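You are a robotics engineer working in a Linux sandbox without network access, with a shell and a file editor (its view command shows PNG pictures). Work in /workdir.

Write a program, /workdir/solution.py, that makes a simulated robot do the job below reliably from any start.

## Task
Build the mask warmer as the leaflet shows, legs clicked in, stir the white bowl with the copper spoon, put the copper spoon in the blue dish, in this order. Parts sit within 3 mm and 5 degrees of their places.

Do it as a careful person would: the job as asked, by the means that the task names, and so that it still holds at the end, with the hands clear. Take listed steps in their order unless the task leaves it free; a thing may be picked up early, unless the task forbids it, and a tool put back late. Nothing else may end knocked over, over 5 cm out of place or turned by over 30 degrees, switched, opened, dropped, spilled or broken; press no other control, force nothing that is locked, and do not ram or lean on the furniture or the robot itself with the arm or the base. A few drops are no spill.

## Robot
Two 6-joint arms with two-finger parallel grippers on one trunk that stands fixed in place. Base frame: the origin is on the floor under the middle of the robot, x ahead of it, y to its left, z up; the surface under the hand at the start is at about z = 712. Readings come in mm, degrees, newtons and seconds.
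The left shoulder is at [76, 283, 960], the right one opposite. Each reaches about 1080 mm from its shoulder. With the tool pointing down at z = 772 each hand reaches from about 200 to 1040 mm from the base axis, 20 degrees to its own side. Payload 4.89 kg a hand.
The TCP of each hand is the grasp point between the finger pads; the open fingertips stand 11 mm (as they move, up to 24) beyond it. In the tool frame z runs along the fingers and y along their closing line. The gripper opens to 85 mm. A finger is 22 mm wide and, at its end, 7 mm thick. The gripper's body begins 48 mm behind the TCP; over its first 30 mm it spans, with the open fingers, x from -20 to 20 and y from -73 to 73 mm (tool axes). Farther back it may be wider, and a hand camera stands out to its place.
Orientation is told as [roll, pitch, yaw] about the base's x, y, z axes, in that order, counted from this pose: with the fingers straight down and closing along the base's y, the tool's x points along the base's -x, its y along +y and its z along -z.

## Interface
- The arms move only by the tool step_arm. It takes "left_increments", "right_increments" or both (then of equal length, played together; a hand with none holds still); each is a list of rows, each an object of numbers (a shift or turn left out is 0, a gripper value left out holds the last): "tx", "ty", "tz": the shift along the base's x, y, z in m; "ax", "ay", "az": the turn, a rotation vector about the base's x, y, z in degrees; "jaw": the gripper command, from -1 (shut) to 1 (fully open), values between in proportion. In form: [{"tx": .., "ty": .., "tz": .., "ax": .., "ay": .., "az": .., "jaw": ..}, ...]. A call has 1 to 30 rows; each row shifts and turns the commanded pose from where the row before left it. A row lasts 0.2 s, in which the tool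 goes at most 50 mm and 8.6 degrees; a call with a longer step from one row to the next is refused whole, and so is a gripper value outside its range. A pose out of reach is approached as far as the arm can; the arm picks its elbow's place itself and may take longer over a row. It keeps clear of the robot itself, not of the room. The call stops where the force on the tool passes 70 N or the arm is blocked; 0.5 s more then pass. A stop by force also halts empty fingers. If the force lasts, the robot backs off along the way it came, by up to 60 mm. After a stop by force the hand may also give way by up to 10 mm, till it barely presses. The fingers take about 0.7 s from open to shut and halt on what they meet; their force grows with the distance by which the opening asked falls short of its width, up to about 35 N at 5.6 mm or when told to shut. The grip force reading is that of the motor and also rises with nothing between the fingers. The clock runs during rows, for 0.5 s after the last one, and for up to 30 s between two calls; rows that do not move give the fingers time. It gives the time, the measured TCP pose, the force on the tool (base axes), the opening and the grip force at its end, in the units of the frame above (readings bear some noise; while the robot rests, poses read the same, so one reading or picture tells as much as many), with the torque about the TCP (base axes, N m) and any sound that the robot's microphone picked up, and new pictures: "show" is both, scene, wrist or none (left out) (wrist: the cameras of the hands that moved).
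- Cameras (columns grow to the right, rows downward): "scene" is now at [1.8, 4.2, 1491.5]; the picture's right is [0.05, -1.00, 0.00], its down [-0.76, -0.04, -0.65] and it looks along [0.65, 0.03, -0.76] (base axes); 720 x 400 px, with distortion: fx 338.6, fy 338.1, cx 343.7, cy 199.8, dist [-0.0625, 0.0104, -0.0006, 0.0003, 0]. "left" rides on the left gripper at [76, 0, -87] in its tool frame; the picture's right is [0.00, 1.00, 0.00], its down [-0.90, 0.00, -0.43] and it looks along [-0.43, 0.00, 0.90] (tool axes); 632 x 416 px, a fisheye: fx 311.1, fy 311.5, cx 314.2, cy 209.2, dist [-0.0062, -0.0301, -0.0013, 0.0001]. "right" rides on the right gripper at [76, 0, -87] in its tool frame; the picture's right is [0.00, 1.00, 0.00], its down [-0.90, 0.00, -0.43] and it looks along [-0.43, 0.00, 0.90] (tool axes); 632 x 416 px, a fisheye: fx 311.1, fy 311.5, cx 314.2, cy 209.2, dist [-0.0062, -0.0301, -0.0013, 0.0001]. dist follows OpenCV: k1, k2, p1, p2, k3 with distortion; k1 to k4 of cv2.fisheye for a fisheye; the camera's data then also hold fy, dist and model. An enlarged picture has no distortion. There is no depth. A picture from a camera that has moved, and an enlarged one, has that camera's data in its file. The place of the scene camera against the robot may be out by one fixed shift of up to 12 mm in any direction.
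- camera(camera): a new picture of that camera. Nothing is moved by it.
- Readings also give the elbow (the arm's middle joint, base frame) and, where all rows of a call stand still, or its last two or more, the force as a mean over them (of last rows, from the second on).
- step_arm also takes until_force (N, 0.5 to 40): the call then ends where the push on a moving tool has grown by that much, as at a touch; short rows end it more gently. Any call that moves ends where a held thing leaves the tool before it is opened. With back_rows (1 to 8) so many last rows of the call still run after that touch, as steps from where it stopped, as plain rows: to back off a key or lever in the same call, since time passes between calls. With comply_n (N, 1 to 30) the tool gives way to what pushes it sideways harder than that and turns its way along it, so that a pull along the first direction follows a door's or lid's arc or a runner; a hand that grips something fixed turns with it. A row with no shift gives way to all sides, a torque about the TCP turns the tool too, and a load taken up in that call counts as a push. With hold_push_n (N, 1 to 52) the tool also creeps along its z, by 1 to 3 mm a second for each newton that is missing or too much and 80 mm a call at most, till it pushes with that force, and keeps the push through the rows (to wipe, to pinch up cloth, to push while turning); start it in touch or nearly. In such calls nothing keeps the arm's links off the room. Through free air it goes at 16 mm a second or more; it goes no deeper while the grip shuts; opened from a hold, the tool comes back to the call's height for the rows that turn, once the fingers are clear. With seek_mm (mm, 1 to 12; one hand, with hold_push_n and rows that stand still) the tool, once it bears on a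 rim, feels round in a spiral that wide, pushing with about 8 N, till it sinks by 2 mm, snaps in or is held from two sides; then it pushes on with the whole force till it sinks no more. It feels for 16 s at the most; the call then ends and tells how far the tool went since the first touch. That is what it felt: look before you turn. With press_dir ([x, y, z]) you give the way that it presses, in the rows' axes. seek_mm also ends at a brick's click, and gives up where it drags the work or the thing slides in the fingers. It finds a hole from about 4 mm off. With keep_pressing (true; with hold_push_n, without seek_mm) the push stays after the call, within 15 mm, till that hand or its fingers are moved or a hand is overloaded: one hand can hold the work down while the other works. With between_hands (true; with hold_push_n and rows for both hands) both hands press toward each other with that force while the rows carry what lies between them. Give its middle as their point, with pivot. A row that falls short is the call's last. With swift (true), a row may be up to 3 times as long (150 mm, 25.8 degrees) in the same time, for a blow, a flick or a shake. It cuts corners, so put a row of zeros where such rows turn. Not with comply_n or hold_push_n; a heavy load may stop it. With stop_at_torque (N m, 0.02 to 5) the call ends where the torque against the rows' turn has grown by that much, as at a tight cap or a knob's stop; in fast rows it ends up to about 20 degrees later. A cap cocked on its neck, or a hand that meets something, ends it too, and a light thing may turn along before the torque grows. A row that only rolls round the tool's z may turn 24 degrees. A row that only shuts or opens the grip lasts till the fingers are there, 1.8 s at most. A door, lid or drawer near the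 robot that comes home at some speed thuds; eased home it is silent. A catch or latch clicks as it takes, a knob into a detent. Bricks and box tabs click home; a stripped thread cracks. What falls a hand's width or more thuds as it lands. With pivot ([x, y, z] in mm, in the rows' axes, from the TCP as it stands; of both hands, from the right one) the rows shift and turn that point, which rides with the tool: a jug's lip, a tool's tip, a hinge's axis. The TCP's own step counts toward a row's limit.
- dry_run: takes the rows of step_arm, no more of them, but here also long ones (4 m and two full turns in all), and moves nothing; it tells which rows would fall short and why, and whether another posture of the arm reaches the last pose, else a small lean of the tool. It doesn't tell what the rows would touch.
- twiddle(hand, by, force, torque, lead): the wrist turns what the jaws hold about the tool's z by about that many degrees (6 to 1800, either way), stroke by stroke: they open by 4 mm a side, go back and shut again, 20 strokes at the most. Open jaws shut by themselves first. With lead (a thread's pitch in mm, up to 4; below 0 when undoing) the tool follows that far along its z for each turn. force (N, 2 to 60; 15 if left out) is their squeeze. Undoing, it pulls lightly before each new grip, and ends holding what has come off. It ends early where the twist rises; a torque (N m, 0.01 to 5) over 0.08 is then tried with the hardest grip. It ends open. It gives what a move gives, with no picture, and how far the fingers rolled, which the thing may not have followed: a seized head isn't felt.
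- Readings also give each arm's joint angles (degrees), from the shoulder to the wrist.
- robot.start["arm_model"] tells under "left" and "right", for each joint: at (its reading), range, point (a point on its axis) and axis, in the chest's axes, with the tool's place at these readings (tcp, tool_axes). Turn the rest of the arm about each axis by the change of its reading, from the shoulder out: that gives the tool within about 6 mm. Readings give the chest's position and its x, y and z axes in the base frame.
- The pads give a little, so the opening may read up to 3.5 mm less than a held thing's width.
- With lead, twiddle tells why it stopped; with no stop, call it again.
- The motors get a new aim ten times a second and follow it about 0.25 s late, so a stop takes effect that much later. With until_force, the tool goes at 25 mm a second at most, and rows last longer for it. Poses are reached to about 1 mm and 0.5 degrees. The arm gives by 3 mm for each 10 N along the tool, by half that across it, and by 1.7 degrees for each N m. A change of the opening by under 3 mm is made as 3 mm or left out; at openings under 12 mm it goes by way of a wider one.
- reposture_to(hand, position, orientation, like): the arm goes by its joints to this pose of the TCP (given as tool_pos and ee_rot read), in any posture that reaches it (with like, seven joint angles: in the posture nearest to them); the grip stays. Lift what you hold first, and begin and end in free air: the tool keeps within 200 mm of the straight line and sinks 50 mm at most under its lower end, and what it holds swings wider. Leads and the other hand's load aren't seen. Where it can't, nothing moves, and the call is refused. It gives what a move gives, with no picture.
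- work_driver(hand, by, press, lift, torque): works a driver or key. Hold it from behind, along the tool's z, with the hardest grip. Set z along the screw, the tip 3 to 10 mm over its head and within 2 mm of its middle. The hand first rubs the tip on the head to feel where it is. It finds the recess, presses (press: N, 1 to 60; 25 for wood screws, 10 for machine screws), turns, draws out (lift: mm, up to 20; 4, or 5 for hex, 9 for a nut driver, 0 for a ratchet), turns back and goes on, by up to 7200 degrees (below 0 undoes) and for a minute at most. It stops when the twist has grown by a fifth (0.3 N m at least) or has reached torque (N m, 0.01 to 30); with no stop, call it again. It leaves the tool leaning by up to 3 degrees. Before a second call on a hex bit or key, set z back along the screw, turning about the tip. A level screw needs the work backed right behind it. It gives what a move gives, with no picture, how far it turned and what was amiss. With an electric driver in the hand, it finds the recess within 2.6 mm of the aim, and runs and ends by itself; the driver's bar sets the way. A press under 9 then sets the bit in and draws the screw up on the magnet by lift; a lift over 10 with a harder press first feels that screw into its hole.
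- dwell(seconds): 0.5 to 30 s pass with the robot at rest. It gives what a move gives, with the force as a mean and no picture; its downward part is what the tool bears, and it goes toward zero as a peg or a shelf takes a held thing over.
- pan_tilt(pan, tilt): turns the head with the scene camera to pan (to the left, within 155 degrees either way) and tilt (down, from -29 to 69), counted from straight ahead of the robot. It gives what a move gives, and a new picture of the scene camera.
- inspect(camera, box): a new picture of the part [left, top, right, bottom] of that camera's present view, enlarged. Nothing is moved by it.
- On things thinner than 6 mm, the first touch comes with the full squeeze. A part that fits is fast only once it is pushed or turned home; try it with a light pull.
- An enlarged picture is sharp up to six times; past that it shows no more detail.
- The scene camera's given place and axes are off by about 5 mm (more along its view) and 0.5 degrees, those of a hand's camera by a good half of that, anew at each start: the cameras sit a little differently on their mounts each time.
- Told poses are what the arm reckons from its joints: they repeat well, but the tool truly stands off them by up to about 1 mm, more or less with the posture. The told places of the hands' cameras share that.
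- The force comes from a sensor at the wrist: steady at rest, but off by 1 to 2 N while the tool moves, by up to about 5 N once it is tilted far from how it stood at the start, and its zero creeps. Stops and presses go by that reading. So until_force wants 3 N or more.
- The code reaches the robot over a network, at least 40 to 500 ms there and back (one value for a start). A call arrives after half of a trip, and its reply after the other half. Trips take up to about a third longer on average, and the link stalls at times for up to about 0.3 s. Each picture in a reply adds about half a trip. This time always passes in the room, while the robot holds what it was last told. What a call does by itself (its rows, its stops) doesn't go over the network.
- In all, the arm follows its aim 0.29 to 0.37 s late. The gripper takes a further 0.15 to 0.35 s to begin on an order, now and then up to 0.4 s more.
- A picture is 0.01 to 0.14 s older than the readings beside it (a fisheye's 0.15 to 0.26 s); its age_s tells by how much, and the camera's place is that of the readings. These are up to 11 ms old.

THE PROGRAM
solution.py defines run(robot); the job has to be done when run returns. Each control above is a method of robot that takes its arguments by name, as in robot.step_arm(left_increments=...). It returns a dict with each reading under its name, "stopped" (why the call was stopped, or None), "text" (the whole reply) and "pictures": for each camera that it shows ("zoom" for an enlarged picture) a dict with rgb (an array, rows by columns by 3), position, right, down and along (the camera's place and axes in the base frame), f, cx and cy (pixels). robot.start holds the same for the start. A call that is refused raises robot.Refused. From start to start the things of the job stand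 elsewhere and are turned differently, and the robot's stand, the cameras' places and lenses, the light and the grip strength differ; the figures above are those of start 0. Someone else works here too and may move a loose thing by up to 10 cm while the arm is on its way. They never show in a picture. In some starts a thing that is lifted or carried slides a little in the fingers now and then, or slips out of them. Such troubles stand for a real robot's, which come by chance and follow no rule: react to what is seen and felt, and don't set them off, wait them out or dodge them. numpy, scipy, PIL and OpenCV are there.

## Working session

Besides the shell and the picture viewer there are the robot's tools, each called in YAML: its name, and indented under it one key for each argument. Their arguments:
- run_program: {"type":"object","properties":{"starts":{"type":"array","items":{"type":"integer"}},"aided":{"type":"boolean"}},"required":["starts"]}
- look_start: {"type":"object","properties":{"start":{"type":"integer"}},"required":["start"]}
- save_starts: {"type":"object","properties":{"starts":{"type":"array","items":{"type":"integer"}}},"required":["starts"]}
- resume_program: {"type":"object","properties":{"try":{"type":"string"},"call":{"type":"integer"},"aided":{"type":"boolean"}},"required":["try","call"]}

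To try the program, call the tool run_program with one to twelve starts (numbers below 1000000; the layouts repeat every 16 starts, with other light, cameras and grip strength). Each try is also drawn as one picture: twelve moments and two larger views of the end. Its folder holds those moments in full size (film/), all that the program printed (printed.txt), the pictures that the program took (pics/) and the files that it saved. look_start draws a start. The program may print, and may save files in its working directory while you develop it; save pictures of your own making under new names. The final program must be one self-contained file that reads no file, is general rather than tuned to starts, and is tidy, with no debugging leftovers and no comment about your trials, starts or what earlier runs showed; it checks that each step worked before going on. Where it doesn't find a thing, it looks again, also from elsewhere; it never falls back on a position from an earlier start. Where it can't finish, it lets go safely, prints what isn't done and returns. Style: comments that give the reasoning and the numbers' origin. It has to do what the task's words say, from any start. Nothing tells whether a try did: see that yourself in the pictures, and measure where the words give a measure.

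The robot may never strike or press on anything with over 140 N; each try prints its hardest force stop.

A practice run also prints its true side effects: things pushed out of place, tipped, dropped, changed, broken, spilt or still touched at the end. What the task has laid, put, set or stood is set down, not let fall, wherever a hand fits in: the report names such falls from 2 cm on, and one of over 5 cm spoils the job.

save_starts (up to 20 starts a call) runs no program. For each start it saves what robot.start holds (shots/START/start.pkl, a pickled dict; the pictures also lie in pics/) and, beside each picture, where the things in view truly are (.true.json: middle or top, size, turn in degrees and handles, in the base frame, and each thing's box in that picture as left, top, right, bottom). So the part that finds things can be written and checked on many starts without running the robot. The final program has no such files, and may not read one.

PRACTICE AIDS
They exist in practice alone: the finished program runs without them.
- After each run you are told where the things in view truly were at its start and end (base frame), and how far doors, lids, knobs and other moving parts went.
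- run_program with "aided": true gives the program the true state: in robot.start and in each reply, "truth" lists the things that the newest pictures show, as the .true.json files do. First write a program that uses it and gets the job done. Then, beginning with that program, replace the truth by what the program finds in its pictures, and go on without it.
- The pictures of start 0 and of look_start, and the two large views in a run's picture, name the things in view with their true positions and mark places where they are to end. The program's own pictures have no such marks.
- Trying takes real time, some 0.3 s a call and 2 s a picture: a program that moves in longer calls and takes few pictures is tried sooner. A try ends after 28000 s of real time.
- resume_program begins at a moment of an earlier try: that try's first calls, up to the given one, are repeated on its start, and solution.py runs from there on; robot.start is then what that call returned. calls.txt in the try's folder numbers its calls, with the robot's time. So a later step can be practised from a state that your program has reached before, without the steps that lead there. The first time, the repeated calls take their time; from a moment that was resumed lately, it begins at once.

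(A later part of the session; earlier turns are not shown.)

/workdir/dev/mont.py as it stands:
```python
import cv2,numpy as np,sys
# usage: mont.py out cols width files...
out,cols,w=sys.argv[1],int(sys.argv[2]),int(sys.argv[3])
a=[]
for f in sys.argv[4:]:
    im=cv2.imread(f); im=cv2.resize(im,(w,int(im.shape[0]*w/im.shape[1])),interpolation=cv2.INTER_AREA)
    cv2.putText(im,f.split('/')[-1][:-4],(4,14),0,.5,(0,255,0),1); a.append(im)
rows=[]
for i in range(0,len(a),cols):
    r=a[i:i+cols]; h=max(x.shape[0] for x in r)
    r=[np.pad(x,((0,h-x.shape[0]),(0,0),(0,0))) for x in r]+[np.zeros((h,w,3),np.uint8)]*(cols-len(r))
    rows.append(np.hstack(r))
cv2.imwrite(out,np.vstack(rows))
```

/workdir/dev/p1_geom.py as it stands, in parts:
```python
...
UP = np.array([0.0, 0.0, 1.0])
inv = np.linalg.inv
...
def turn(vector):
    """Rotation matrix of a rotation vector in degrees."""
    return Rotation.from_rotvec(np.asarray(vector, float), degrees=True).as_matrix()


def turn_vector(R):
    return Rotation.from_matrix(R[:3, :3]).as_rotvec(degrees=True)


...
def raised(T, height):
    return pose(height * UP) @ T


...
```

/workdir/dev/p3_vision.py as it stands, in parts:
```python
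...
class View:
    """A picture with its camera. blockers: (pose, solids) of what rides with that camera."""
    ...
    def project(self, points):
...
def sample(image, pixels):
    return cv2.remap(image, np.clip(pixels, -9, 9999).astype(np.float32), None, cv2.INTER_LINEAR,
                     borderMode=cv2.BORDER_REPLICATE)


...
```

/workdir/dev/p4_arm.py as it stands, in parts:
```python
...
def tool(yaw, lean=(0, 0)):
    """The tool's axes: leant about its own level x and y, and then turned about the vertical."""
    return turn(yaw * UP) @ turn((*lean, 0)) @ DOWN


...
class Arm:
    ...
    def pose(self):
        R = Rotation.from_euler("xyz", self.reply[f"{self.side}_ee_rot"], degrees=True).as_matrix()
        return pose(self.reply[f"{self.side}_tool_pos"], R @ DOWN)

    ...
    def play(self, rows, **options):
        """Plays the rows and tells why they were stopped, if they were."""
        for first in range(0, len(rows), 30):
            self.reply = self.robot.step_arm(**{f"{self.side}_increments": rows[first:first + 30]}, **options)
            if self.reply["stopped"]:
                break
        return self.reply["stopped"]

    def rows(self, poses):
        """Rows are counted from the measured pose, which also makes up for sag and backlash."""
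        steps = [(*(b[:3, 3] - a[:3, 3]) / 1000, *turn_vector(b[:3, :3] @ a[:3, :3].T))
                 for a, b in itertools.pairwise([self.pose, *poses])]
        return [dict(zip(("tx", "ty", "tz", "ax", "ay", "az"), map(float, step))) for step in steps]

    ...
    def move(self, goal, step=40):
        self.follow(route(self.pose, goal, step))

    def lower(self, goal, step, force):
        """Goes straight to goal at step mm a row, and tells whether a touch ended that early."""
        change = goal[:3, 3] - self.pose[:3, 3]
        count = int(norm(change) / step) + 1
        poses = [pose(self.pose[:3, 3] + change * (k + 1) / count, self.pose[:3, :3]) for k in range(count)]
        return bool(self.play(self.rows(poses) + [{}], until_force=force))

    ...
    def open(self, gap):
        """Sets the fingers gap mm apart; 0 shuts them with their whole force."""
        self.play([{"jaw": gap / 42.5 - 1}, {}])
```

View /tmp/a.png

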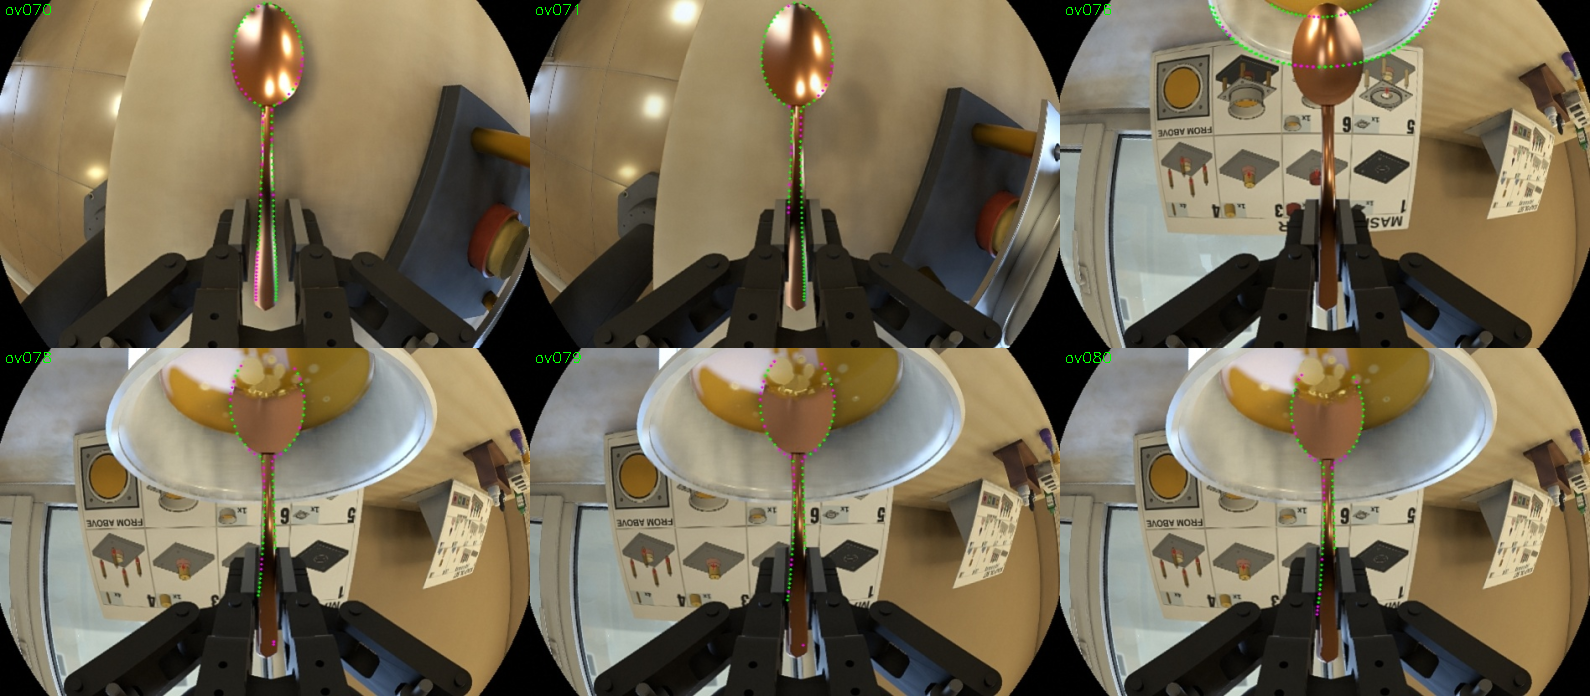

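```bash
cd /workdir/dev; cat > e.py <<'EOF'
def run(robot):
    np.set_printoptions(suppress=True,precision=1)
    a=Arm(robot,'left'); H=a.pose.copy(); k=[0]
    def shot():
        p=a.pose.copy(); a.move(raised(p,75),15); a.move(pose((-25,8,-0))@a.pose)
        sc=View(robot.start['pictures']['scene']) if 'scene' in robot.start['pictures'] else None
        a.move(pose(a.pose[:3,3],turn(a.pose[:3,1]*25)@a.pose[:3,:3]))
        r=robot.camera(camera='left'); cv2.imwrite(f's{k[0]}.png',r['pictures']['left']['rgb'][...,::-1]); k[0]+=1
        print([ (t['name'],t['centre'],{q:t[q] for q in t if q not in('name','centre','size','box')}) for t in r['truth'] if t['name'] in('white bowl','copper spoon')])
        a.move(raised(p,75)); a.move(p,12)
    shot()
    print(a.lower(raised(H,-12),0.5,2.5),a.pose[:3,3]-H[:3,3],a.reply['left_ft_force'])
    a.move(raised(a.pose,1.5)); M=a.pose.copy()
    for r0,n,N in ((24,15,6),(24,6,15),(28,10,12)):
        rounds=np.arange(1,N*n+1)/n; radii=r0*np.clip(2*np.minimum(rounds,N-rounds),0,1)
        st=a.play(a.rows([pose(r*np.array([np.cos(t),np.sin(t),0]))@M for r,t in zip(radii,2*np.pi*rounds)]))
        print(r0,n,N,st,[l for l in a.reply['text'].split('\n') if 'force on the tool' in l or 'heard' in l]); a.move(M); shot()
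EOF
(cat p1_geom.py p2_shapes.py p3_vision.py p4_arm.py e.py) > ../solution.py
```

```text
(no output)
```

resume_program:
  try: "022_start0"
  call: 272
  aided: true

```text
start 0: the program ran to its end; ended at 624 s after 39 calls; force stops 0; side effects: warm spoon is still touched; picture: runs/023_start0/film.png
truly, at the start (base frame, mm): red candle cup middle [580.0, -33.0, 727.0], turned 127.0 degrees; beeswax candle middle [462.0, -5.0, 732.0], turned 83.0 degrees; warming plate middle [963.0, 151.0, 721.0], turned 45.0 degrees; white bowl middle [645.0, -150.0, 744.0], turned -42.0 degrees; brass leg middle [901.0, 318.0, 765.0], turned -69.0 degrees; brass leg middle [854.0, 300.0, 765.0], turned -69.0 degrees; brass leg middle [808.0, 282.0, 765.0], turned -69.0 degrees; brass leg middle [761.0, 264.0, 765.0], turned -69.0 degrees; copper spoon middle [648.0, 102.0, 720.0], turned 61.0 degrees; blue dish top [537.0, -240.0, 715.0], turned -39.0 degrees; blue dish middle [537.0, -240.0, 719.0], turned -39.0 degrees; flat oil bottle middle [512.0, -389.0, 721.0], turned -55.0 degrees; leaflet middle [995.0, -173.0, 845.0], turned -120.0 degrees; warmer base middle [768.0, -4.0, 722.0], turned -135.0 degrees; wrapped shea bar middle [446.0, -333.0, 722.0], turned -127.0 degrees; second window handle middle [803.0, -652.0, 1077.0], turned to 0.0 degrees (shut 0.0, open 90.0)
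truly, at the end (base frame, mm): red candle cup middle [765.0, -4.0, 734.0], turned 140.0 degrees; beeswax candle middle [766.0, -5.0, 743.0], turned 99.0 degrees; warming plate middle [765.0, -4.0, 807.0], turned 46.0 degrees; white bowl middle [765.0, -6.0, 835.0], turned -22.0 degrees; brass leg middle [692.0, -5.0, 766.0], turned -105.0 degrees; brass leg middle [764.0, 69.0, 766.0], turned -90.0 degrees; brass leg middle [766.0, -78.0, 766.0], turned -104.0 degrees; copper spoon middle [796.0, -21.0, 892.0], turned 151.0 degrees; blue dish top [537.0, -240.0, 715.0], turned -39.0 degrees; warmer base middle [765.0, -4.0, 722.0], turned -134.0 degrees; leaflet middle [995.0, -173.0, 845.0], turned -120.0 degrees; leg block middle [831.0, 291.0, 722.0], turned -159.0 degrees; blue dish middle [537.0, -240.0, 719.0], turned -39.0 degrees; pink gift box left side middle [339.0, -604.0, 713.0], turned to 0.0 degrees (shut 90.0, open 0.0); pink gift box left back ear middle [271.0, -672.0, 713.0], turned to 0.0 degrees (shut 90.0, open 0.0)
truly, parts that move: second window handle turns from 0 (shut) to 90 (open) degrees: 0 at the start, 0 to 0 on the way, 0 at the end; pink gift box left side turns from 90 (shut) to 0 (open) degrees: 0 at the start, 0 to 0 on the way, 0 at the end; pink gift box left back ear turns from 90 (shut) to 0 (open) degrees: 0 at the start, 0 to 0 on the way, 0 at the end; pink gift box inner wall turns from 90 (shut) to 0 (open) degrees: 0 at the start, 0 to 0 on the way, 0 at the end; pink gift box wall top turns from 90 (shut) to 0 (open) degrees: -0 at the start, -0 to -0 on the way, -0 at the end
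[('white bowl', [764.0, -4.0, 835.0], {'yaw': -23.0, 'tilt': 0, 'foot_top_z': [803.0, 867.0]}), ('copper spoon', [759.0, -9.0, 964.0], {'yaw': 156.0, 'tilt': 40, 'foot_top_z': [901.0, 1028.0]})]
True [ 0.4  0.2 -2.4] [1.0, 1.8, 0.2]
24 15 6 None []
[('white bowl', [764.0, -4.0, 835.0], {'yaw': -23.0, 'tilt': 0, 'foot_top_z': [803.0, 867.0]}), ('copper spoon', [759.0, -8.0, 964.0], {'yaw': 157.0, 'tilt': 40, 'foot_top_z': [901.0, 1027.0]})]
24 6 15 None []
[('white bowl', [764.0, -4.0, 835.0], {'yaw': -23.0, 'tilt': 0, 'foot_top_z': [803.0, 867.0]}), ('copper spoon', [759.0, -8.0, 963.0], {'yaw': 157.0, 'tilt': 40, 'foot_top_z': [901.0, 1026.0]})]
28 10 12 None []
[('white bowl', [765.0, -6.0, 835.0], {'yaw': -22.0, 'tilt': 0, 'foot_top_z': [803.0, 867.0]}), ('copper spoon', [760.0, -9.0, 965.0], {'yaw': 156.0, 'tilt': 46, 'foot_top_z': [896.0, 1034.0]})]
```

```bash
cd /workdir/runs/023_start0; python ../../dev/mont.py /tmp/a.png 2 632 s0.png s1.png s2.png s3.png
```

```text
(no output)
```

View /tmp/a.png

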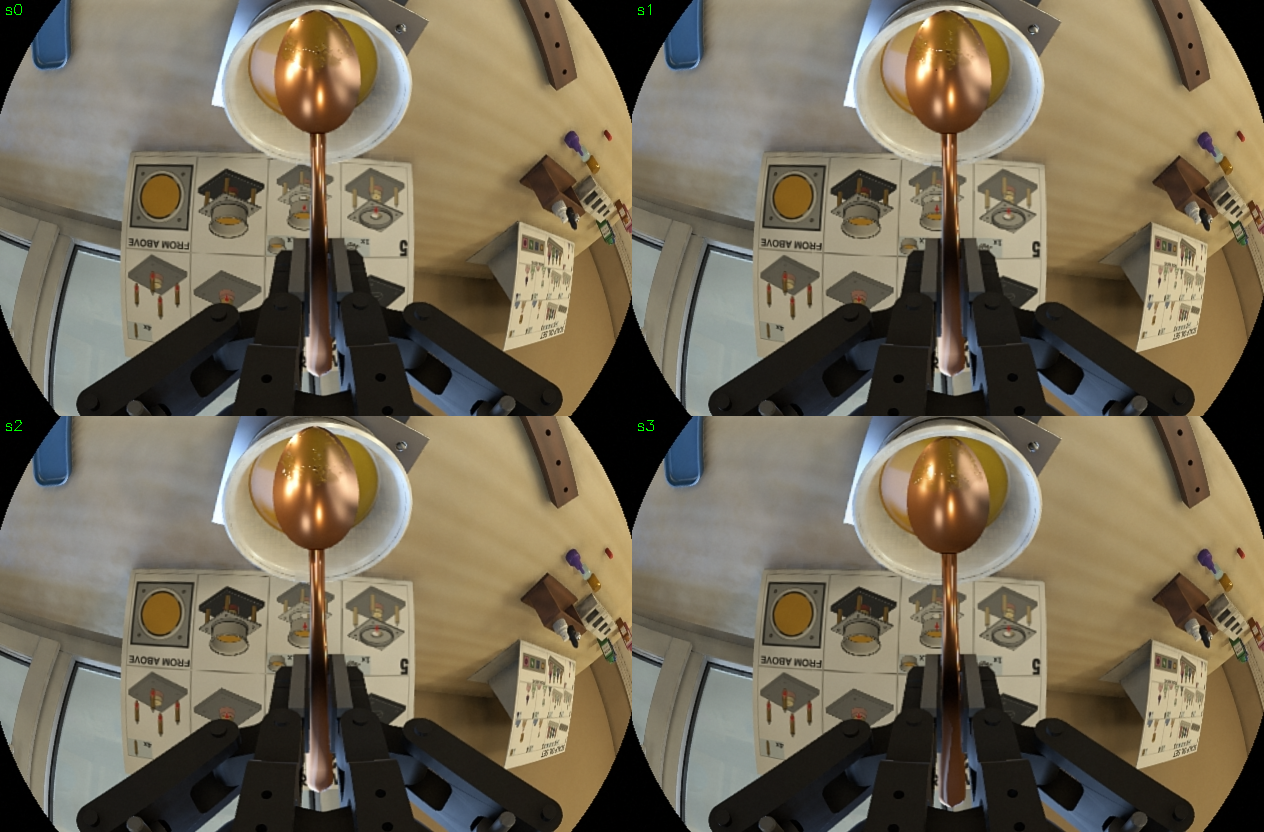

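```bash
cd /workdir/dev; cat > e.py <<'EOF'
def run(robot):
    a=Arm(robot,'left'); H=a.pose.copy(); k=[0]
    def shot():
        p=a.pose.copy(); a.move(raised(p,75),15)
        a.move(pose(p[:3,3]+(0,0,120)+p[:3,1]*70-np.array([20,-8,0]),turn(a.pose[:3,1]*25)@a.pose[:3,:3]))
        v=View(robot.camera(camera='left')['pictures']['left']); x,y=v.project(np.array([765,-4,825.])).astype(int).tolist(); y=max(y,70)
        r=robot.inspect(camera='left',box=[x-70,y-70,x+70,y+70]); cv2.imwrite(f's{k[0]}.png',r['pictures']['zoom']['rgb'][...,::-1]); k[0]+=1
        a.move(raised(p,75)); a.move(p,12)
    shot(); M=a.pose.copy()
    for r0,n,N in ((24,15,10),(23,6,20),(23,8,40)):
        rounds=np.arange(1,N*n+1)/n; radii=r0*np.clip(2*np.minimum(rounds,N-rounds),0,1)
        st=a.play(a.rows([pose(r*np.array([np.cos(t),np.sin(t),0]))@M for r,t in zip(radii,2*np.pi*rounds)]))
        a.move(M); shot()
EOF
(cat p1_geom.py p2_shapes.py p3_vision.py p4_arm.py e.py) > ../solution.py
```

```text
(no output)
```

resume_program:
  try: "022_start0"
  call: 272

```text
start 0: the program ran to its end; ended at 681 s after 47 calls; force stops 0; side effects: warm spoon is still touched; picture: runs/024_start0/film.png
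truly, at the start (base frame, mm): red candle cup middle [580.0, -33.0, 727.0], turned 127.0 degrees; beeswax candle middle [462.0, -5.0, 732.0], turned 83.0 degrees; warming plate middle [963.0, 151.0, 721.0], turned 45.0 degrees; white bowl middle [645.0, -150.0, 744.0], turned -42.0 degrees; brass leg middle [901.0, 318.0, 765.0], turned -69.0 degrees; brass leg middle [854.0, 300.0, 765.0], turned -69.0 degrees; brass leg middle [808.0, 282.0, 765.0], turned -69.0 degrees; brass leg middle [761.0, 264.0, 765.0], turned -69.0 degrees; copper spoon middle [648.0, 102.0, 720.0], turned 61.0 degrees; blue dish top [537.0, -240.0, 715.0], turned -39.0 degrees; blue dish middle [537.0, -240.0, 719.0], turned -39.0 degrees; flat oil bottle middle [512.0, -389.0, 721.0], turned -55.0 degrees; leaflet middle [995.0, -173.0, 845.0], turned -120.0 degrees; warmer base middle [768.0, -4.0, 722.0], turned -135.0 degrees; wrapped shea bar middle [446.0, -333.0, 722.0], turned -127.0 degrees; second window handle middle [803.0, -652.0, 1077.0], turned to 0.0 degrees (shut 0.0, open 90.0)
truly, at the end (base frame, mm): red candle cup middle [765.0, -4.0, 734.0], turned 140.0 degrees; beeswax candle middle [766.0, -5.0, 743.0], turned 99.0 degrees; warming plate middle [765.0, -4.0, 807.0], turned 46.0 degrees; white bowl middle [764.0, -4.0, 835.0], turned -23.0 degrees; brass leg middle [692.0, -5.0, 766.0], turned -105.0 degrees; brass leg middle [764.0, 69.0, 766.0], turned -90.0 degrees; brass leg middle [766.0, -78.0, 766.0], turned -104.0 degrees; copper spoon middle [795.0, -21.0, 893.0], turned 151.0 degrees; blue dish top [537.0, -240.0, 715.0], turned -39.0 degrees; warmer base middle [765.0, -4.0, 722.0], turned -134.0 degrees; leaflet middle [995.0, -173.0, 845.0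], turned -120.0 degrees; leg block middle [831.0, 291.0, 722.0], turned -159.0 degrees; blue dish middle [537.0, -240.0, 719.0], turned -39.0 degrees; pink gift box left side middle [339.0, -604.0, 713.0], turned to 0.0 degrees (shut 90.0, open 0.0); pink gift box left back ear middle [271.0, -672.0, 713.0], turned to 0.0 degrees (shut 90.0, open 0.0)
truly, parts that move: second window handle turns from 0 (shut) to 90 (open) degrees: 0 at the start, 0 to 0 on the way, 0 at the end; pink gift box left side turns from 90 (shut) to 0 (open) degrees: 0 at the start, 0 to 0 on the way, 0 at the end; pink gift box left back ear turns from 90 (shut) to 0 (open) degrees: 0 at the start, 0 to 0 on the way, 0 at the end
```

```bash
cd /workdir/runs/024_start0; cp ../022_start0/ov066.jpg before.jpg; python ../../dev/mont.py /tmp/a.png 5 320 before.jpg s0.png s1.png s2.png s3.png
```

```text
(no output)
```

View /tmp/a.png

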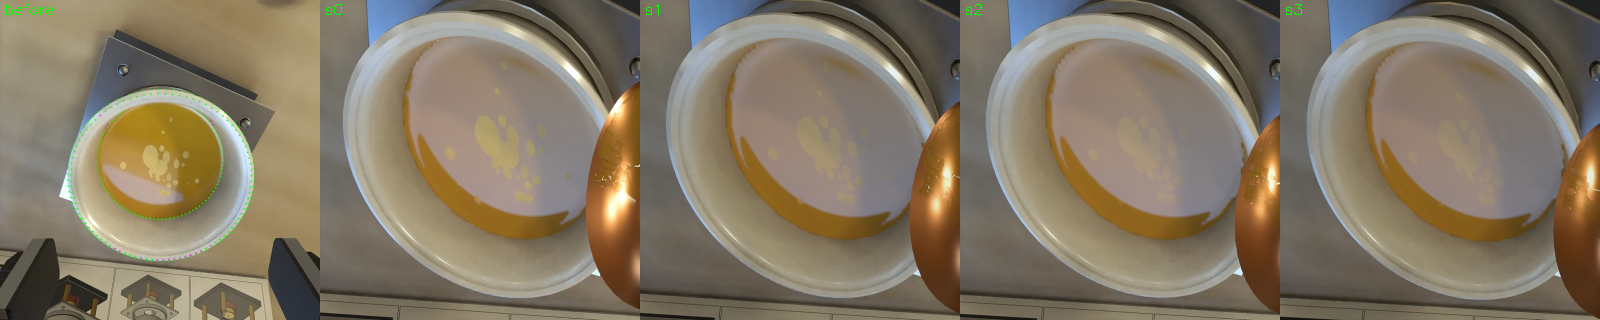

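```bash
cd /workdir/dev; cat > e.py <<'EOF'
def run(robot):
    a=Arm(robot,'left'); M=a.pose.copy(); k=[0]; C=np.array([765,-4,825.]); mask=[None]
    def shot(tag):
        a.move(raised(M,75),15)
        R=tool(-20); a.move(pose(C+(0,0,150)-R@(40,75,0),R))
        v=View(robot.camera(camera='left')['pictures']['left']); x,y=v.project(C).astype(int).tolist(); y=max(y,70)
        r=robot.inspect(camera='left',box=[x-70,y-70,x+70,y+70]); v=View(r['pictures']['zoom'])
        t=np.arange(-50,50,.5); g=np.stack([*np.meshgrid(t,t),np.zeros((200,200))],-1)+C
        im=sample(np.float32(v.picture['rgb']),v.project(g)); cv2.imwrite(f's{k[0]:02d}.png',im[...,::-1]); k[0]+=1
        a.move(raised(M,75)); a.move(M,12)
    def circ(r0,n,N,way=1):
        rounds=np.arange(1,N*n+1)/n; radii=r0*np.clip(4*np.minimum(rounds,N-rounds),0,1)
        a.play(a.rows([pose(r*np.array([np.cos(t),way*np.sin(t),0]))@M for r,t in zip(radii,2*np.pi*rounds)])+[{}])
    def strokes(d,N):
        a.play(a.rows([pose(np.array(d)*s)@M for _ in range(N) for s in (.5,1,1,0,-1,-1,-.5)]+[M])+[{}])
    shot('0'); robot.dwell(seconds=30); shot('dwell')
    circ(24,15,2); shot('')
    circ(24,15,2); shot('')
    circ(24,6,4); shot('')
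    circ(24,30,2); shot('')
    strokes(M[:3,1]*24,4); shot('')
    strokes(np.cross(M[:3,1],UP)*24,4); shot('')
    circ(12,10,6); shot('')
    circ(24,10,4,-1); shot('')
EOF
(cat p1_geom.py p2_shapes.py p3_vision.py p4_arm.py e.py) > ../solution.py
```

```text
(no output)
```

resume_program:
  try: "022_start0"
  call: 260

```text
start 0: the program ran to its end; ended at 690 s after 76 calls; force stops 0; side effects: warm spoon is still touched; picture: runs/025_start0/film.png
truly, at the start (base frame, mm): red candle cup middle [580.0, -33.0, 727.0], turned 127.0 degrees; beeswax candle middle [462.0, -5.0, 732.0], turned 83.0 degrees; warming plate middle [963.0, 151.0, 721.0], turned 45.0 degrees; white bowl middle [645.0, -150.0, 744.0], turned -42.0 degrees; brass leg middle [901.0, 318.0, 765.0], turned -69.0 degrees; brass leg middle [854.0, 300.0, 765.0], turned -69.0 degrees; brass leg middle [808.0, 282.0, 765.0], turned -69.0 degrees; brass leg middle [761.0, 264.0, 765.0], turned -69.0 degrees; copper spoon middle [648.0, 102.0, 720.0], turned 61.0 degrees; blue dish top [537.0, -240.0, 715.0], turned -39.0 degrees; blue dish middle [537.0, -240.0, 719.0], turned -39.0 degrees; flat oil bottle middle [512.0, -389.0, 721.0], turned -55.0 degrees; leaflet middle [995.0, -173.0, 845.0], turned -120.0 degrees; warmer base middle [768.0, -4.0, 722.0], turned -135.0 degrees; wrapped shea bar middle [446.0, -333.0, 722.0], turned -127.0 degrees; second window handle middle [803.0, -652.0, 1077.0], turned to 0.0 degrees (shut 0.0, open 90.0)
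truly, at the end (base frame, mm): red candle cup middle [765.0, -4.0, 734.0], turned 140.0 degrees; beeswax candle middle [766.0, -5.0, 743.0], turned 99.0 degrees; warming plate middle [765.0, -4.0, 807.0], turned 46.0 degrees; white bowl middle [764.0, -4.0, 835.0], turned -23.0 degrees; brass leg middle [692.0, -5.0, 766.0], turned -105.0 degrees; brass leg middle [766.0, -78.0, 766.0], turned -104.0 degrees; copper spoon middle [797.0, -22.0, 889.0], turned 154.0 degrees; blue dish top [537.0, -240.0, 715.0], turned -39.0 degrees; warmer base middle [765.0, -4.0, 722.0], turned -134.0 degrees; leaflet middle [995.0, -173.0, 845.0], turned -120.0 degrees; leg block middle [831.0, 291.0, 722.0], turned -159.0 degrees; blue dish middle [537.0, -240.0, 719.0], turned -39.0 degrees; pink gift box left side middle [339.0, -604.0, 713.0], turned to 0.0 degrees (shut 90.0, open 0.0); pink gift box left back ear middle [271.0, -672.0, 713.0], turned to 0.0 degrees (shut 90.0, open 0.0)
truly, parts that move: second window handle turns from 0 (shut) to 90 (open) degrees: 0 at the start, 0 to 0 on the way, 0 at the end; pink gift box left side turns from 90 (shut) to 0 (open) degrees: 0 at the start, 0 to 0 on the way, 0 at the end; pink gift box left back ear turns from 90 (shut) to 0 (open) degrees: 0 at the start, 0 to 0 on the way, 0 at the end; pink gift box inner wall turns from 90 (shut) to 0 (open) degrees: 0 at the start, 0 to 0 on the way, 0 at the end; pink gift box wall top turns from 90 (shut) to 0 (open) degrees: -0 at the start, -0 to -0 on the way, -0 at the end
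[ WARN:0@158.627] global loadsave.cpp:1063 imwrite_ Unsupported depth image for selected encoder is fallbacked to CV_8U.
```

```bash
cd /workdir/runs/025_start0; python ../../dev/mont.py /tmp/a.png 5 300 s0*.png; cat > /workdir/dev/blob.py <<'EOF'
import cv2,glob,numpy as np,sys
fs=sorted(glob.glob(sys.argv[1]+'/s[0-9]*.png')); ims=[cv2.imread(f).astype(float) for f in fs]
b=cv2.GaussianBlur(ims[0][...,0],(0,0),1.5); yy,xx=np.mgrid[:200,:200]; c=np.hypot(xx-100,yy-100)<45
m=cv2.erode(np.uint8(c&(b>(np.percentile(b[c],20)+np.percentile(b[c],97))/2)),np.ones((7,7)))>0; o=cv2.erode(np.uint8(c&(b<np.percentile(b[c],50))),np.ones((5,5)))>0
for f,i in zip(fs,ims): print(f[-7:],i[m].mean(0).round(),i[o].mean(0).round(),(i[m].mean(0)-i[o].mean(0)).round(1))
EOF
python /workdir/dev/blob.py .
```

```text
s00.png [ 88. 166. 191.] [ 23. 119. 162.] [64.4 46.9 29.2]
s01.png [ 77. 147. 170.] [ 20. 105. 144.] [57.7 41.9 26.1]
s02.png [ 79. 151. 174.] [ 20. 108. 147.] [59.1 42.8 26.5]
s03.png [ 79. 150. 173.] [ 20. 108. 147.] [58.8 42.6 26.5]
s04.png [ 69. 138. 161.] [ 19. 102. 140.] [50.5 35.6 20.7]
s05.png [ 76. 157. 184.] [ 24. 120. 163.] [51.8 36.5 20.9]
s06.png [ 62. 136. 162.] [ 20. 106. 145.] [42.  29.5 16.8]
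s07.png [ 66. 144. 171.] [ 22. 113. 154.] [44.4 31.1 17.8]
s08.png [ 66. 143. 171.] [ 22. 112. 153.] [44.2 31.1 17.8]
s09.png [ 57. 138. 169.] [ 22. 114. 156.] [35.2 23.9 13.5]
```

View /tmp/a.png

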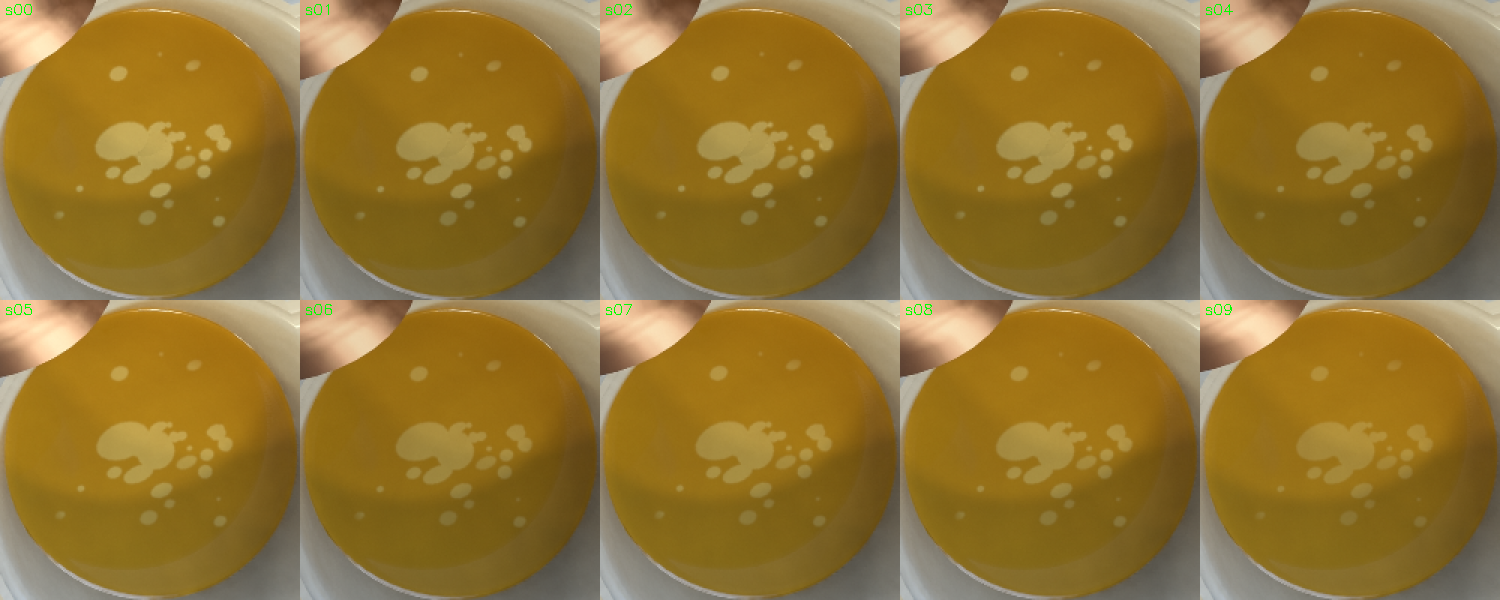

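```bash
cd /workdir/dev; python - <<'EOF'
s=open('e.py').read()
s=s[:s.index("    shot('0')")]+'''    shot('0')
    for N in (6,6,6,6,6,10,10,20,30): circ(24,10,N); shot('')
'''
s=s.replace("im[...,::-1]","np.uint8(im[...,::-1])")
open('e.py','w').write(s)
s=open('blob.py').read()
s=s.replace(".round(1))",".round(1),round((i[m].mean(0)-i[o].mean(0))[0]/i[o].mean(0)[2],3))")
open('blob.py','w').write(s)
EOF
(cat p1_geom.py p2_shapes.py p3_vision.py p4_arm.py e.py) > ../solution.py
```

```text
(no output)
```

resume_program:
  try: "022_start0"
  call: 260

```text
start 0: the program ran to its end; ended at 817 s after 101 calls; force stops 0; side effects: warm spoon is still touched; picture: runs/026_start0/film.png
truly, at the start (base frame, mm): red candle cup middle [580.0, -33.0, 727.0], turned 127.0 degrees; beeswax candle middle [462.0, -5.0, 732.0], turned 83.0 degrees; warming plate middle [963.0, 151.0, 721.0], turned 45.0 degrees; white bowl middle [645.0, -150.0, 744.0], turned -42.0 degrees; brass leg middle [901.0, 318.0, 765.0], turned -69.0 degrees; brass leg middle [854.0, 300.0, 765.0], turned -69.0 degrees; brass leg middle [808.0, 282.0, 765.0], turned -69.0 degrees; brass leg middle [761.0, 264.0, 765.0], turned -69.0 degrees; copper spoon middle [648.0, 102.0, 720.0], turned 61.0 degrees; blue dish top [537.0, -240.0, 715.0], turned -39.0 degrees; blue dish middle [537.0, -240.0, 719.0], turned -39.0 degrees; flat oil bottle middle [512.0, -389.0, 721.0], turned -55.0 degrees; leaflet middle [995.0, -173.0, 845.0], turned -120.0 degrees; warmer base middle [768.0, -4.0, 722.0], turned -135.0 degrees; wrapped shea bar middle [446.0, -333.0, 722.0], turned -127.0 degrees; second window handle middle [803.0, -652.0, 1077.0], turned to 0.0 degrees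 (shut 0.0, open 90.0)
truly, at the end (base frame, mm): red candle cup middle [765.0, -4.0, 734.0], turned 140.0 degrees; beeswax candle middle [766.0, -5.0, 743.0], turned 99.0 degrees; warming plate middle [765.0, -4.0, 807.0], turned 46.0 degrees; white bowl middle [764.0, -4.0, 835.0], turned -23.0 degrees; brass leg middle [692.0, -5.0, 766.0], turned -105.0 degrees; brass leg middle [766.0, -78.0, 766.0], turned -104.0 degrees; copper spoon middle [798.0, -22.0, 888.0], turned 152.0 degrees; blue dish top [537.0, -240.0, 715.0], turned -39.0 degrees; warmer base middle [765.0, -4.0, 722.0], turned -134.0 degrees; leaflet middle [995.0, -173.0, 845.0], turned -120.0 degrees; leg block middle [831.0, 291.0, 722.0], turned -159.0 degrees; blue dish middle [537.0, -240.0, 719.0], turned -39.0 degrees; pink gift box left side middle [339.0, -604.0, 713.0], turned to 0.0 degrees (shut 90.0, open 0.0); pink gift box left back ear middle [271.0, -672.0, 713.0], turned to 0.0 degrees (shut 90.0, open 0.0)
truly, parts that move: second window handle turns from 0 (shut) to 90 (open) degrees: 0 at the start, 0 to 0 on the way, 0 at the end; pink gift box left side turns from 90 (shut) to 0 (open) degrees: 0 at the start, 0 to 0 on the way, 0 at the end; pink gift box left back ear turns from 90 (shut) to 0 (open) degrees: 0 at the start, 0 to 0 on the way, 0 at the end
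```

```bash
cd /workdir/runs/026_start0; python ../../dev/mont.py /tmp/a.png 5 240 s0*.png; python /workdir/dev/blob.py .
```

```text
s00.png [ 75. 143. 165.] [ 19. 102. 139.] [56.6 40.9 25.4] 0.407
s01.png [ 80. 151. 174.] [ 20. 108. 147.] [59.8 43.2 26.9] 0.406
s02.png [ 80. 151. 175.] [ 20. 108. 148.] [59.7 43.  26.6] 0.404
s03.png [ 81. 152. 175.] [ 21. 109. 148.] [60.  43.2 26.7] 0.404
s04.png [ 70. 139. 162.] [ 19. 103. 142.] [51.4 35.7 20.5] 0.363
s05.png [ 72. 141. 164.] [ 19. 105. 143.] [52.1 36.2 20.9] 0.364
s06.png [ 58. 133. 160.] [ 20. 107. 146.] [37.9 26.  14.6] 0.26
s07.png [ 59. 140. 172.] [ 23. 116. 159.] [35.8 23.8 13.1] 0.226
s08.png [ 50. 128. 160.] [ 21. 110. 150.] [28.8 18.6 10.2] 0.192
s09.png [ 46. 121. 151.] [ 19. 103. 141.] [27.4 18.  10.1] 0.195
```

View /tmp/a.png

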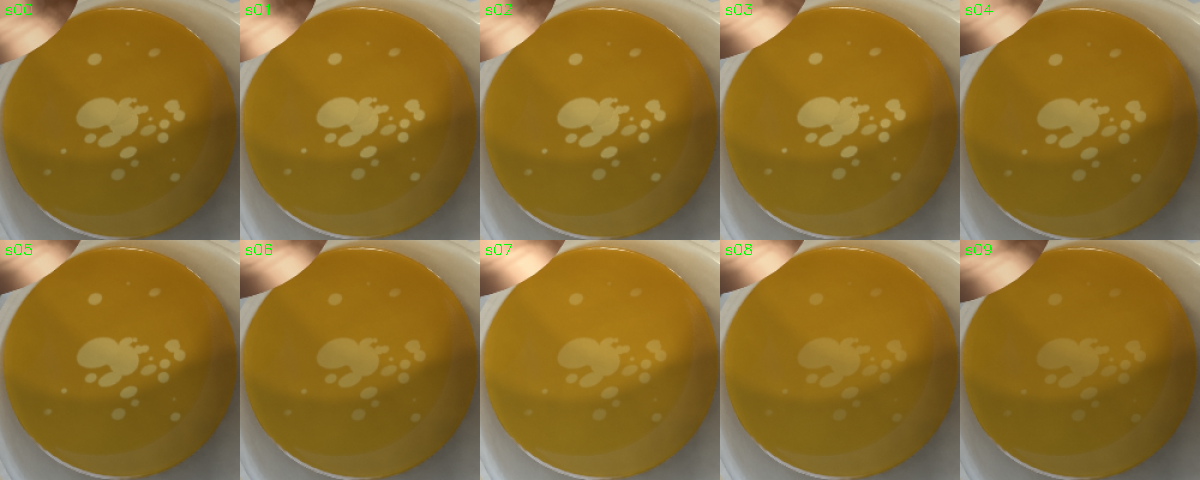

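```bash
cd /workdir/dev; cat > obs.py <<'EOF'
def observer(robot):
    a=Arm(robot,'left'); b=Arm(robot,'right'); k=[0]; C=np.array([765,-4,825.])
    R=tool(62,(0,-10)); G=pose(C-R@(np.array([-.43,0,.9])*270+(76,0,-87)),R)
    # plain straight move for the right arm
    S=b.pose; n=20; rv=turn_vector(G@inv(S))
    b.play(b.rows([pose(S[:3,3]+(G[:3,3]+(0,0,90)-S[:3,3])*i/n,turn(rv*i/n)@S[:3,:3]) for i in range(1,n+1)]+[raised(G,60),raised(G,30),G])+[{},{}])
    v=View(robot.camera(camera='right')['pictures']['right']); x,y=v.project(C).astype(int).tolist()
    def shot(tag=''):
        r=robot.inspect(camera='right',box=[x-70,y-70,x+70,y+70]); v=View(r['pictures']['zoom'])
        t=np.arange(-50,50,.5); g=np.stack([*np.meshgrid(t,t),np.zeros((200,200))],-1)+C
        im=sample(np.float32(v.picture['rgb']),v.project(g)); cv2.imwrite(f's{k[0]:02d}.png',np.uint8(im[...,::-1])); open('tags.txt','a').write(f"{round(a.reply['time_s'])} {tag}\n"); k[0]+=1
    return a,shot
def circ(a,M,r0,n,N,way=1):
    rounds=np.arange(1,N*n+1)/n; radii=r0*np.clip(4*np.minimum(rounds,N-rounds),0,1)
    a.play(a.rows([pose(r*np.array([np.cos(t),way*np.sin(t),0]))@M for r,t in zip(radii,2*np.pi*rounds)])+[{}])
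EOF
cat > e.py <<'EOF'
def run(robot):
    a,shot=observer(robot); M=a.pose.copy(); shot()
    for i in range(4):
        robot.dwell(seconds=30); robot.dwell(seconds=30); a.play([{}]); shot('idle')
    for i in range(15): circ(a,M,24,10,4); shot('4 rounds')
EOF
python - <<'EOF'
s=open('blob.py').read()
s=s.replace("for f,i in zip(fs,ims): print(f[-7:],i[m].mean(0).round(),i[o].mean(0).round(),(i[m].mean(0)-i[o].mean(0)).round(1),round((i[m].mean(0)-i[o].mean(0))[0]/i[o].mean(0)[2],3))",
"for t,i in zip(open(sys.argv[1]+'/tags.txt').read().split('\\n'),ims): print(t,round((i[m].mean(0)-i[o].mean(0))[0]/i[o].mean(0)[2],3),end=' | ')")
open('blob.py','w').write(s)
EOF
(cat p1_geom.py p2_shapes.py p3_vision.py p4_arm.py obs.py e.py) > ../solution.py
```

```text
(no output)
```

resume_program:
  try: "022_start0"
  call: 260

```text
start 0: the program ran to its end; ended at 860 s after 64 calls; force stops 0; side effects: warm spoon is still touched; picture: runs/027_start0/film.png
truly, at the start (base frame, mm): red candle cup middle [580.0, -33.0, 727.0], turned 127.0 degrees; beeswax candle middle [462.0, -5.0, 732.0], turned 83.0 degrees; warming plate middle [963.0, 151.0, 721.0], turned 45.0 degrees; white bowl middle [645.0, -150.0, 744.0], turned -42.0 degrees; brass leg middle [901.0, 318.0, 765.0], turned -69.0 degrees; brass leg middle [854.0, 300.0, 765.0], turned -69.0 degrees; brass leg middle [808.0, 282.0, 765.0], turned -69.0 degrees; brass leg middle [761.0, 264.0, 765.0], turned -69.0 degrees; copper spoon middle [648.0, 102.0, 720.0], turned 61.0 degrees; blue dish top [537.0, -240.0, 715.0], turned -39.0 degrees; blue dish middle [537.0, -240.0, 719.0], turned -39.0 degrees; flat oil bottle middle [512.0, -389.0, 721.0], turned -55.0 degrees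; leaflet middle [995.0, -173.0, 845.0], turned -120.0 degrees; warmer base middle [768.0, -4.0, 722.0], turned -135.0 degrees; wrapped shea bar middle [446.0, -333.0, 722.0], turned -127.0 degrees; second window handle middle [803.0, -652.0, 1077.0], turned to 0.0 degrees (shut 0.0, open 90.0)
truly, at the end (base frame, mm): warming plate middle [765.0, -4.0, 807.0], turned 46.0 degrees; white bowl middle [764.0, -4.0, 835.0], turned -23.0 degrees; brass leg middle [692.0, -5.0, 766.0], turned -105.0 degrees; brass leg middle [764.0, 69.0, 766.0], turned -90.0 degrees; brass leg middle [766.0, -78.0, 766.0], turned -104.0 degrees; copper spoon middle [795.0, -21.0, 890.0], turned 154.0 degrees; blue dish top [537.0, -240.0, 715.0], turned -39.0 degrees; warmer base middle [765.0, -4.0, 722.0], turned -134.0 degrees; leaflet middle [995.0, -173.0, 845.0], turned -120.0 degrees; leg block middle [831.0, 291.0, 722.0], turned -159.0 degrees; blue dish middle [537.0, -240.0, 719.0], turned -39.0 degrees
truly, parts that move: second window handle turns from 0 (shut) to 90 (open) degrees: 0 at the start, 0 to 0 on the way, 0 at the end; pink gift box left side turns from 90 (shut) to 0 (open) degrees: 0 at the start, 0 to 0 on the way, 0 at the end; pink gift box left back ear turns from 90 (shut) to 0 (open) degrees: 0 at the start, 0 to 0 on the way, 0 at the end
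```

```bash
cd /workdir/runs/027_start0; python ../../dev/mont.py /tmp/a.png 10 160 s[0-9]*.png; python /workdir/dev/blob.py .
```

```text
458  0.468 | 526 idle 0.464 | 588 idle 0.471 | 651 idle 0.462 | 713 idle 0.462 | 722 4 rounds 0.394 | 732 4 rounds 0.317 | 742 4 rounds 0.319 | 752 4 rounds 0.317 | 761 4 rounds 0.27 | 771 4 rounds 0.21 | 780 4 rounds 0.212 | 790 4 rounds 0.207 | 800 4 rounds 0.21 | 810 4 rounds 0.208 | 819 4 rounds 0.209 | 829 4 rounds 0.205 | 838 4 rounds 0.209 | 849 4 rounds 0.209 | 860 4 rounds 0.207 | 
```

View /tmp/a.png

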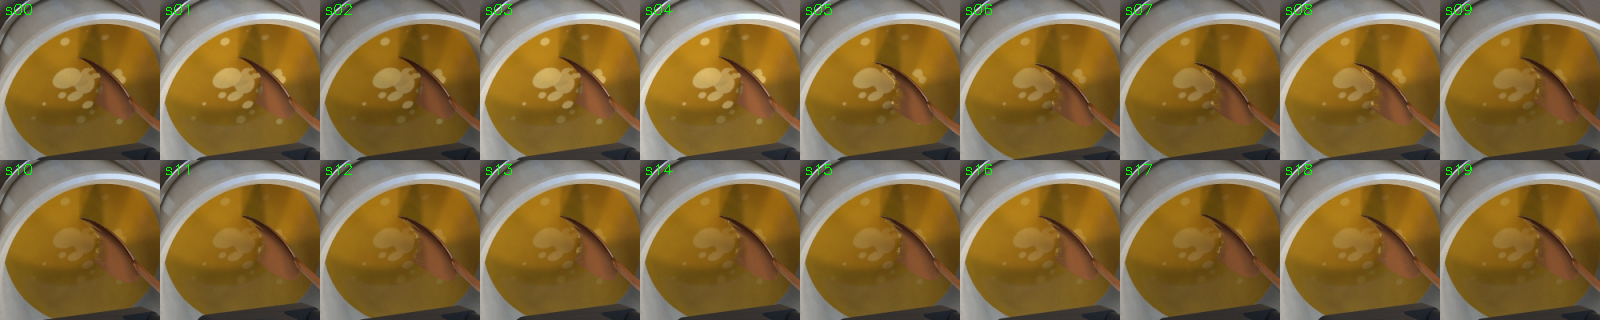

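```bash
cd /workdir/dev; cat > e.py <<'EOF'
def run(robot):
    a,shot=observer(robot); M=a.pose.copy(); shot()
    def floor():
        a.move(raised(M,4)); a.lower(raised(M,-12),0.7,2.5); return a.pose[2,3]-M[2,3]
    for h,N,k in ((5,3,2),(3,3,2),(1.5,2,3),(0.3,1,6),(0.3,3,4)):
        f=floor(); G=raised(M,f+h); a.move(G)
        for i in range(k): circ(a,G,23,10,N); a.move(G); shot(f'f{f:.1f} z{a.pose[2,3]-M[2,3]:.1f} N{N}')
EOF
(cat p1_geom.py p2_shapes.py p3_vision.py p4_arm.py obs.py e.py) > ../solution.py
```

```text
(no output)
```

resume_program:
  try: "022_start0"
  call: 260

```text
start 0: the program ran to its end; ended at 607 s after 77 calls; force stops 0; side effects: warm spoon is still touched; picture: runs/028_start0/film.png
truly, at the start (base frame, mm): red candle cup middle [580.0, -33.0, 727.0], turned 127.0 degrees; beeswax candle middle [462.0, -5.0, 732.0], turned 83.0 degrees; warming plate middle [963.0, 151.0, 721.0], turned 45.0 degrees; white bowl middle [645.0, -150.0, 744.0], turned -42.0 degrees; brass leg middle [901.0, 318.0, 765.0], turned -69.0 degrees; brass leg middle [854.0, 300.0, 765.0], turned -69.0 degrees; brass leg middle [808.0, 282.0, 765.0], turned -69.0 degrees; brass leg middle [761.0, 264.0, 765.0], turned -69.0 degrees; copper spoon middle [648.0, 102.0, 720.0], turned 61.0 degrees; blue dish top [537.0, -240.0, 715.0], turned -39.0 degrees; blue dish middle [537.0, -240.0, 719.0], turned -39.0 degrees; flat oil bottle middle [512.0, -389.0, 721.0], turned -55.0 degrees; leaflet middle [995.0, -173.0, 845.0], turned -120.0 degrees; warmer base middle [768.0, -4.0, 722.0], turned -135.0 degrees; wrapped shea bar middle [446.0, -333.0, 722.0], turned -127.0 degrees; second window handle middle [803.0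, -652.0, 1077.0], turned to 0.0 degrees (shut 0.0, open 90.0)
truly, at the end (base frame, mm): warming plate middle [765.0, -4.0, 807.0], turned 46.0 degrees; white bowl middle [764.0, -4.0, 835.0], turned -23.0 degrees; brass leg middle [692.0, -5.0, 766.0], turned -105.0 degrees; brass leg middle [764.0, 69.0, 766.0], turned -90.0 degrees; brass leg middle [766.0, -78.0, 766.0], turned -104.0 degrees; copper spoon middle [792.0, -20.0, 885.0], turned 155.0 degrees; blue dish top [537.0, -240.0, 715.0], turned -39.0 degrees; warmer base middle [765.0, -4.0, 722.0], turned -134.0 degrees; leaflet middle [995.0, -173.0, 845.0], turned -120.0 degrees; leg block middle [831.0, 291.0, 722.0], turned -159.0 degrees; blue dish middle [537.0, -240.0, 719.0], turned -39.0 degrees
truly, parts that move: second window handle turns from 0 (shut) to 90 (open) degrees: 0 at the start, 0 to 0 on the way, 0 at the end; pink gift box left side turns from 90 (shut) to 0 (open) degrees: 0 at the start, 0 to 0 on the way, 0 at the end; pink gift box left back ear turns from 90 (shut) to 0 (open) degrees: 0 at the start, 0 to 0 on the way, 0 at the end
```

```bash
cd /workdir/runs/028_start0; python /workdir/dev/blob.py .
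```

```text
458  0.468 | 478 f0.0 z4.9 N3 0.387 | 487 f0.0 z5.3 N3 0.312 | 501 f0.2 z3.1 N3 0.263 | 510 f0.2 z3.4 N3 0.268 | 521 f-0.5 z0.8 N2 0.268 | 528 f-0.5 z1.6 N2 0.265 | 534 f-0.5 z0.7 N2 0.256 | 544 f-2.1 z-2.0 N1 0.266 | 548 f-2.1 z-1.7 N1 0.263 | 552 f-2.1 z-2.2 N1 0.261 | 556 f-2.1 z-2.2 N1 0.264 | 561 f-2.1 z-1.1 N1 0.261 | 565 f-2.1 z-1.6 N1 0.254 | 580 f-4.2 z-3.4 N3 0.172 | 589 f-4.2 z-3.6 N3 0.159 | 598 f-4.2 z-4.0 N3 0.027 | 607 f-4.2 z-3.9 N3 0.029 | 
```

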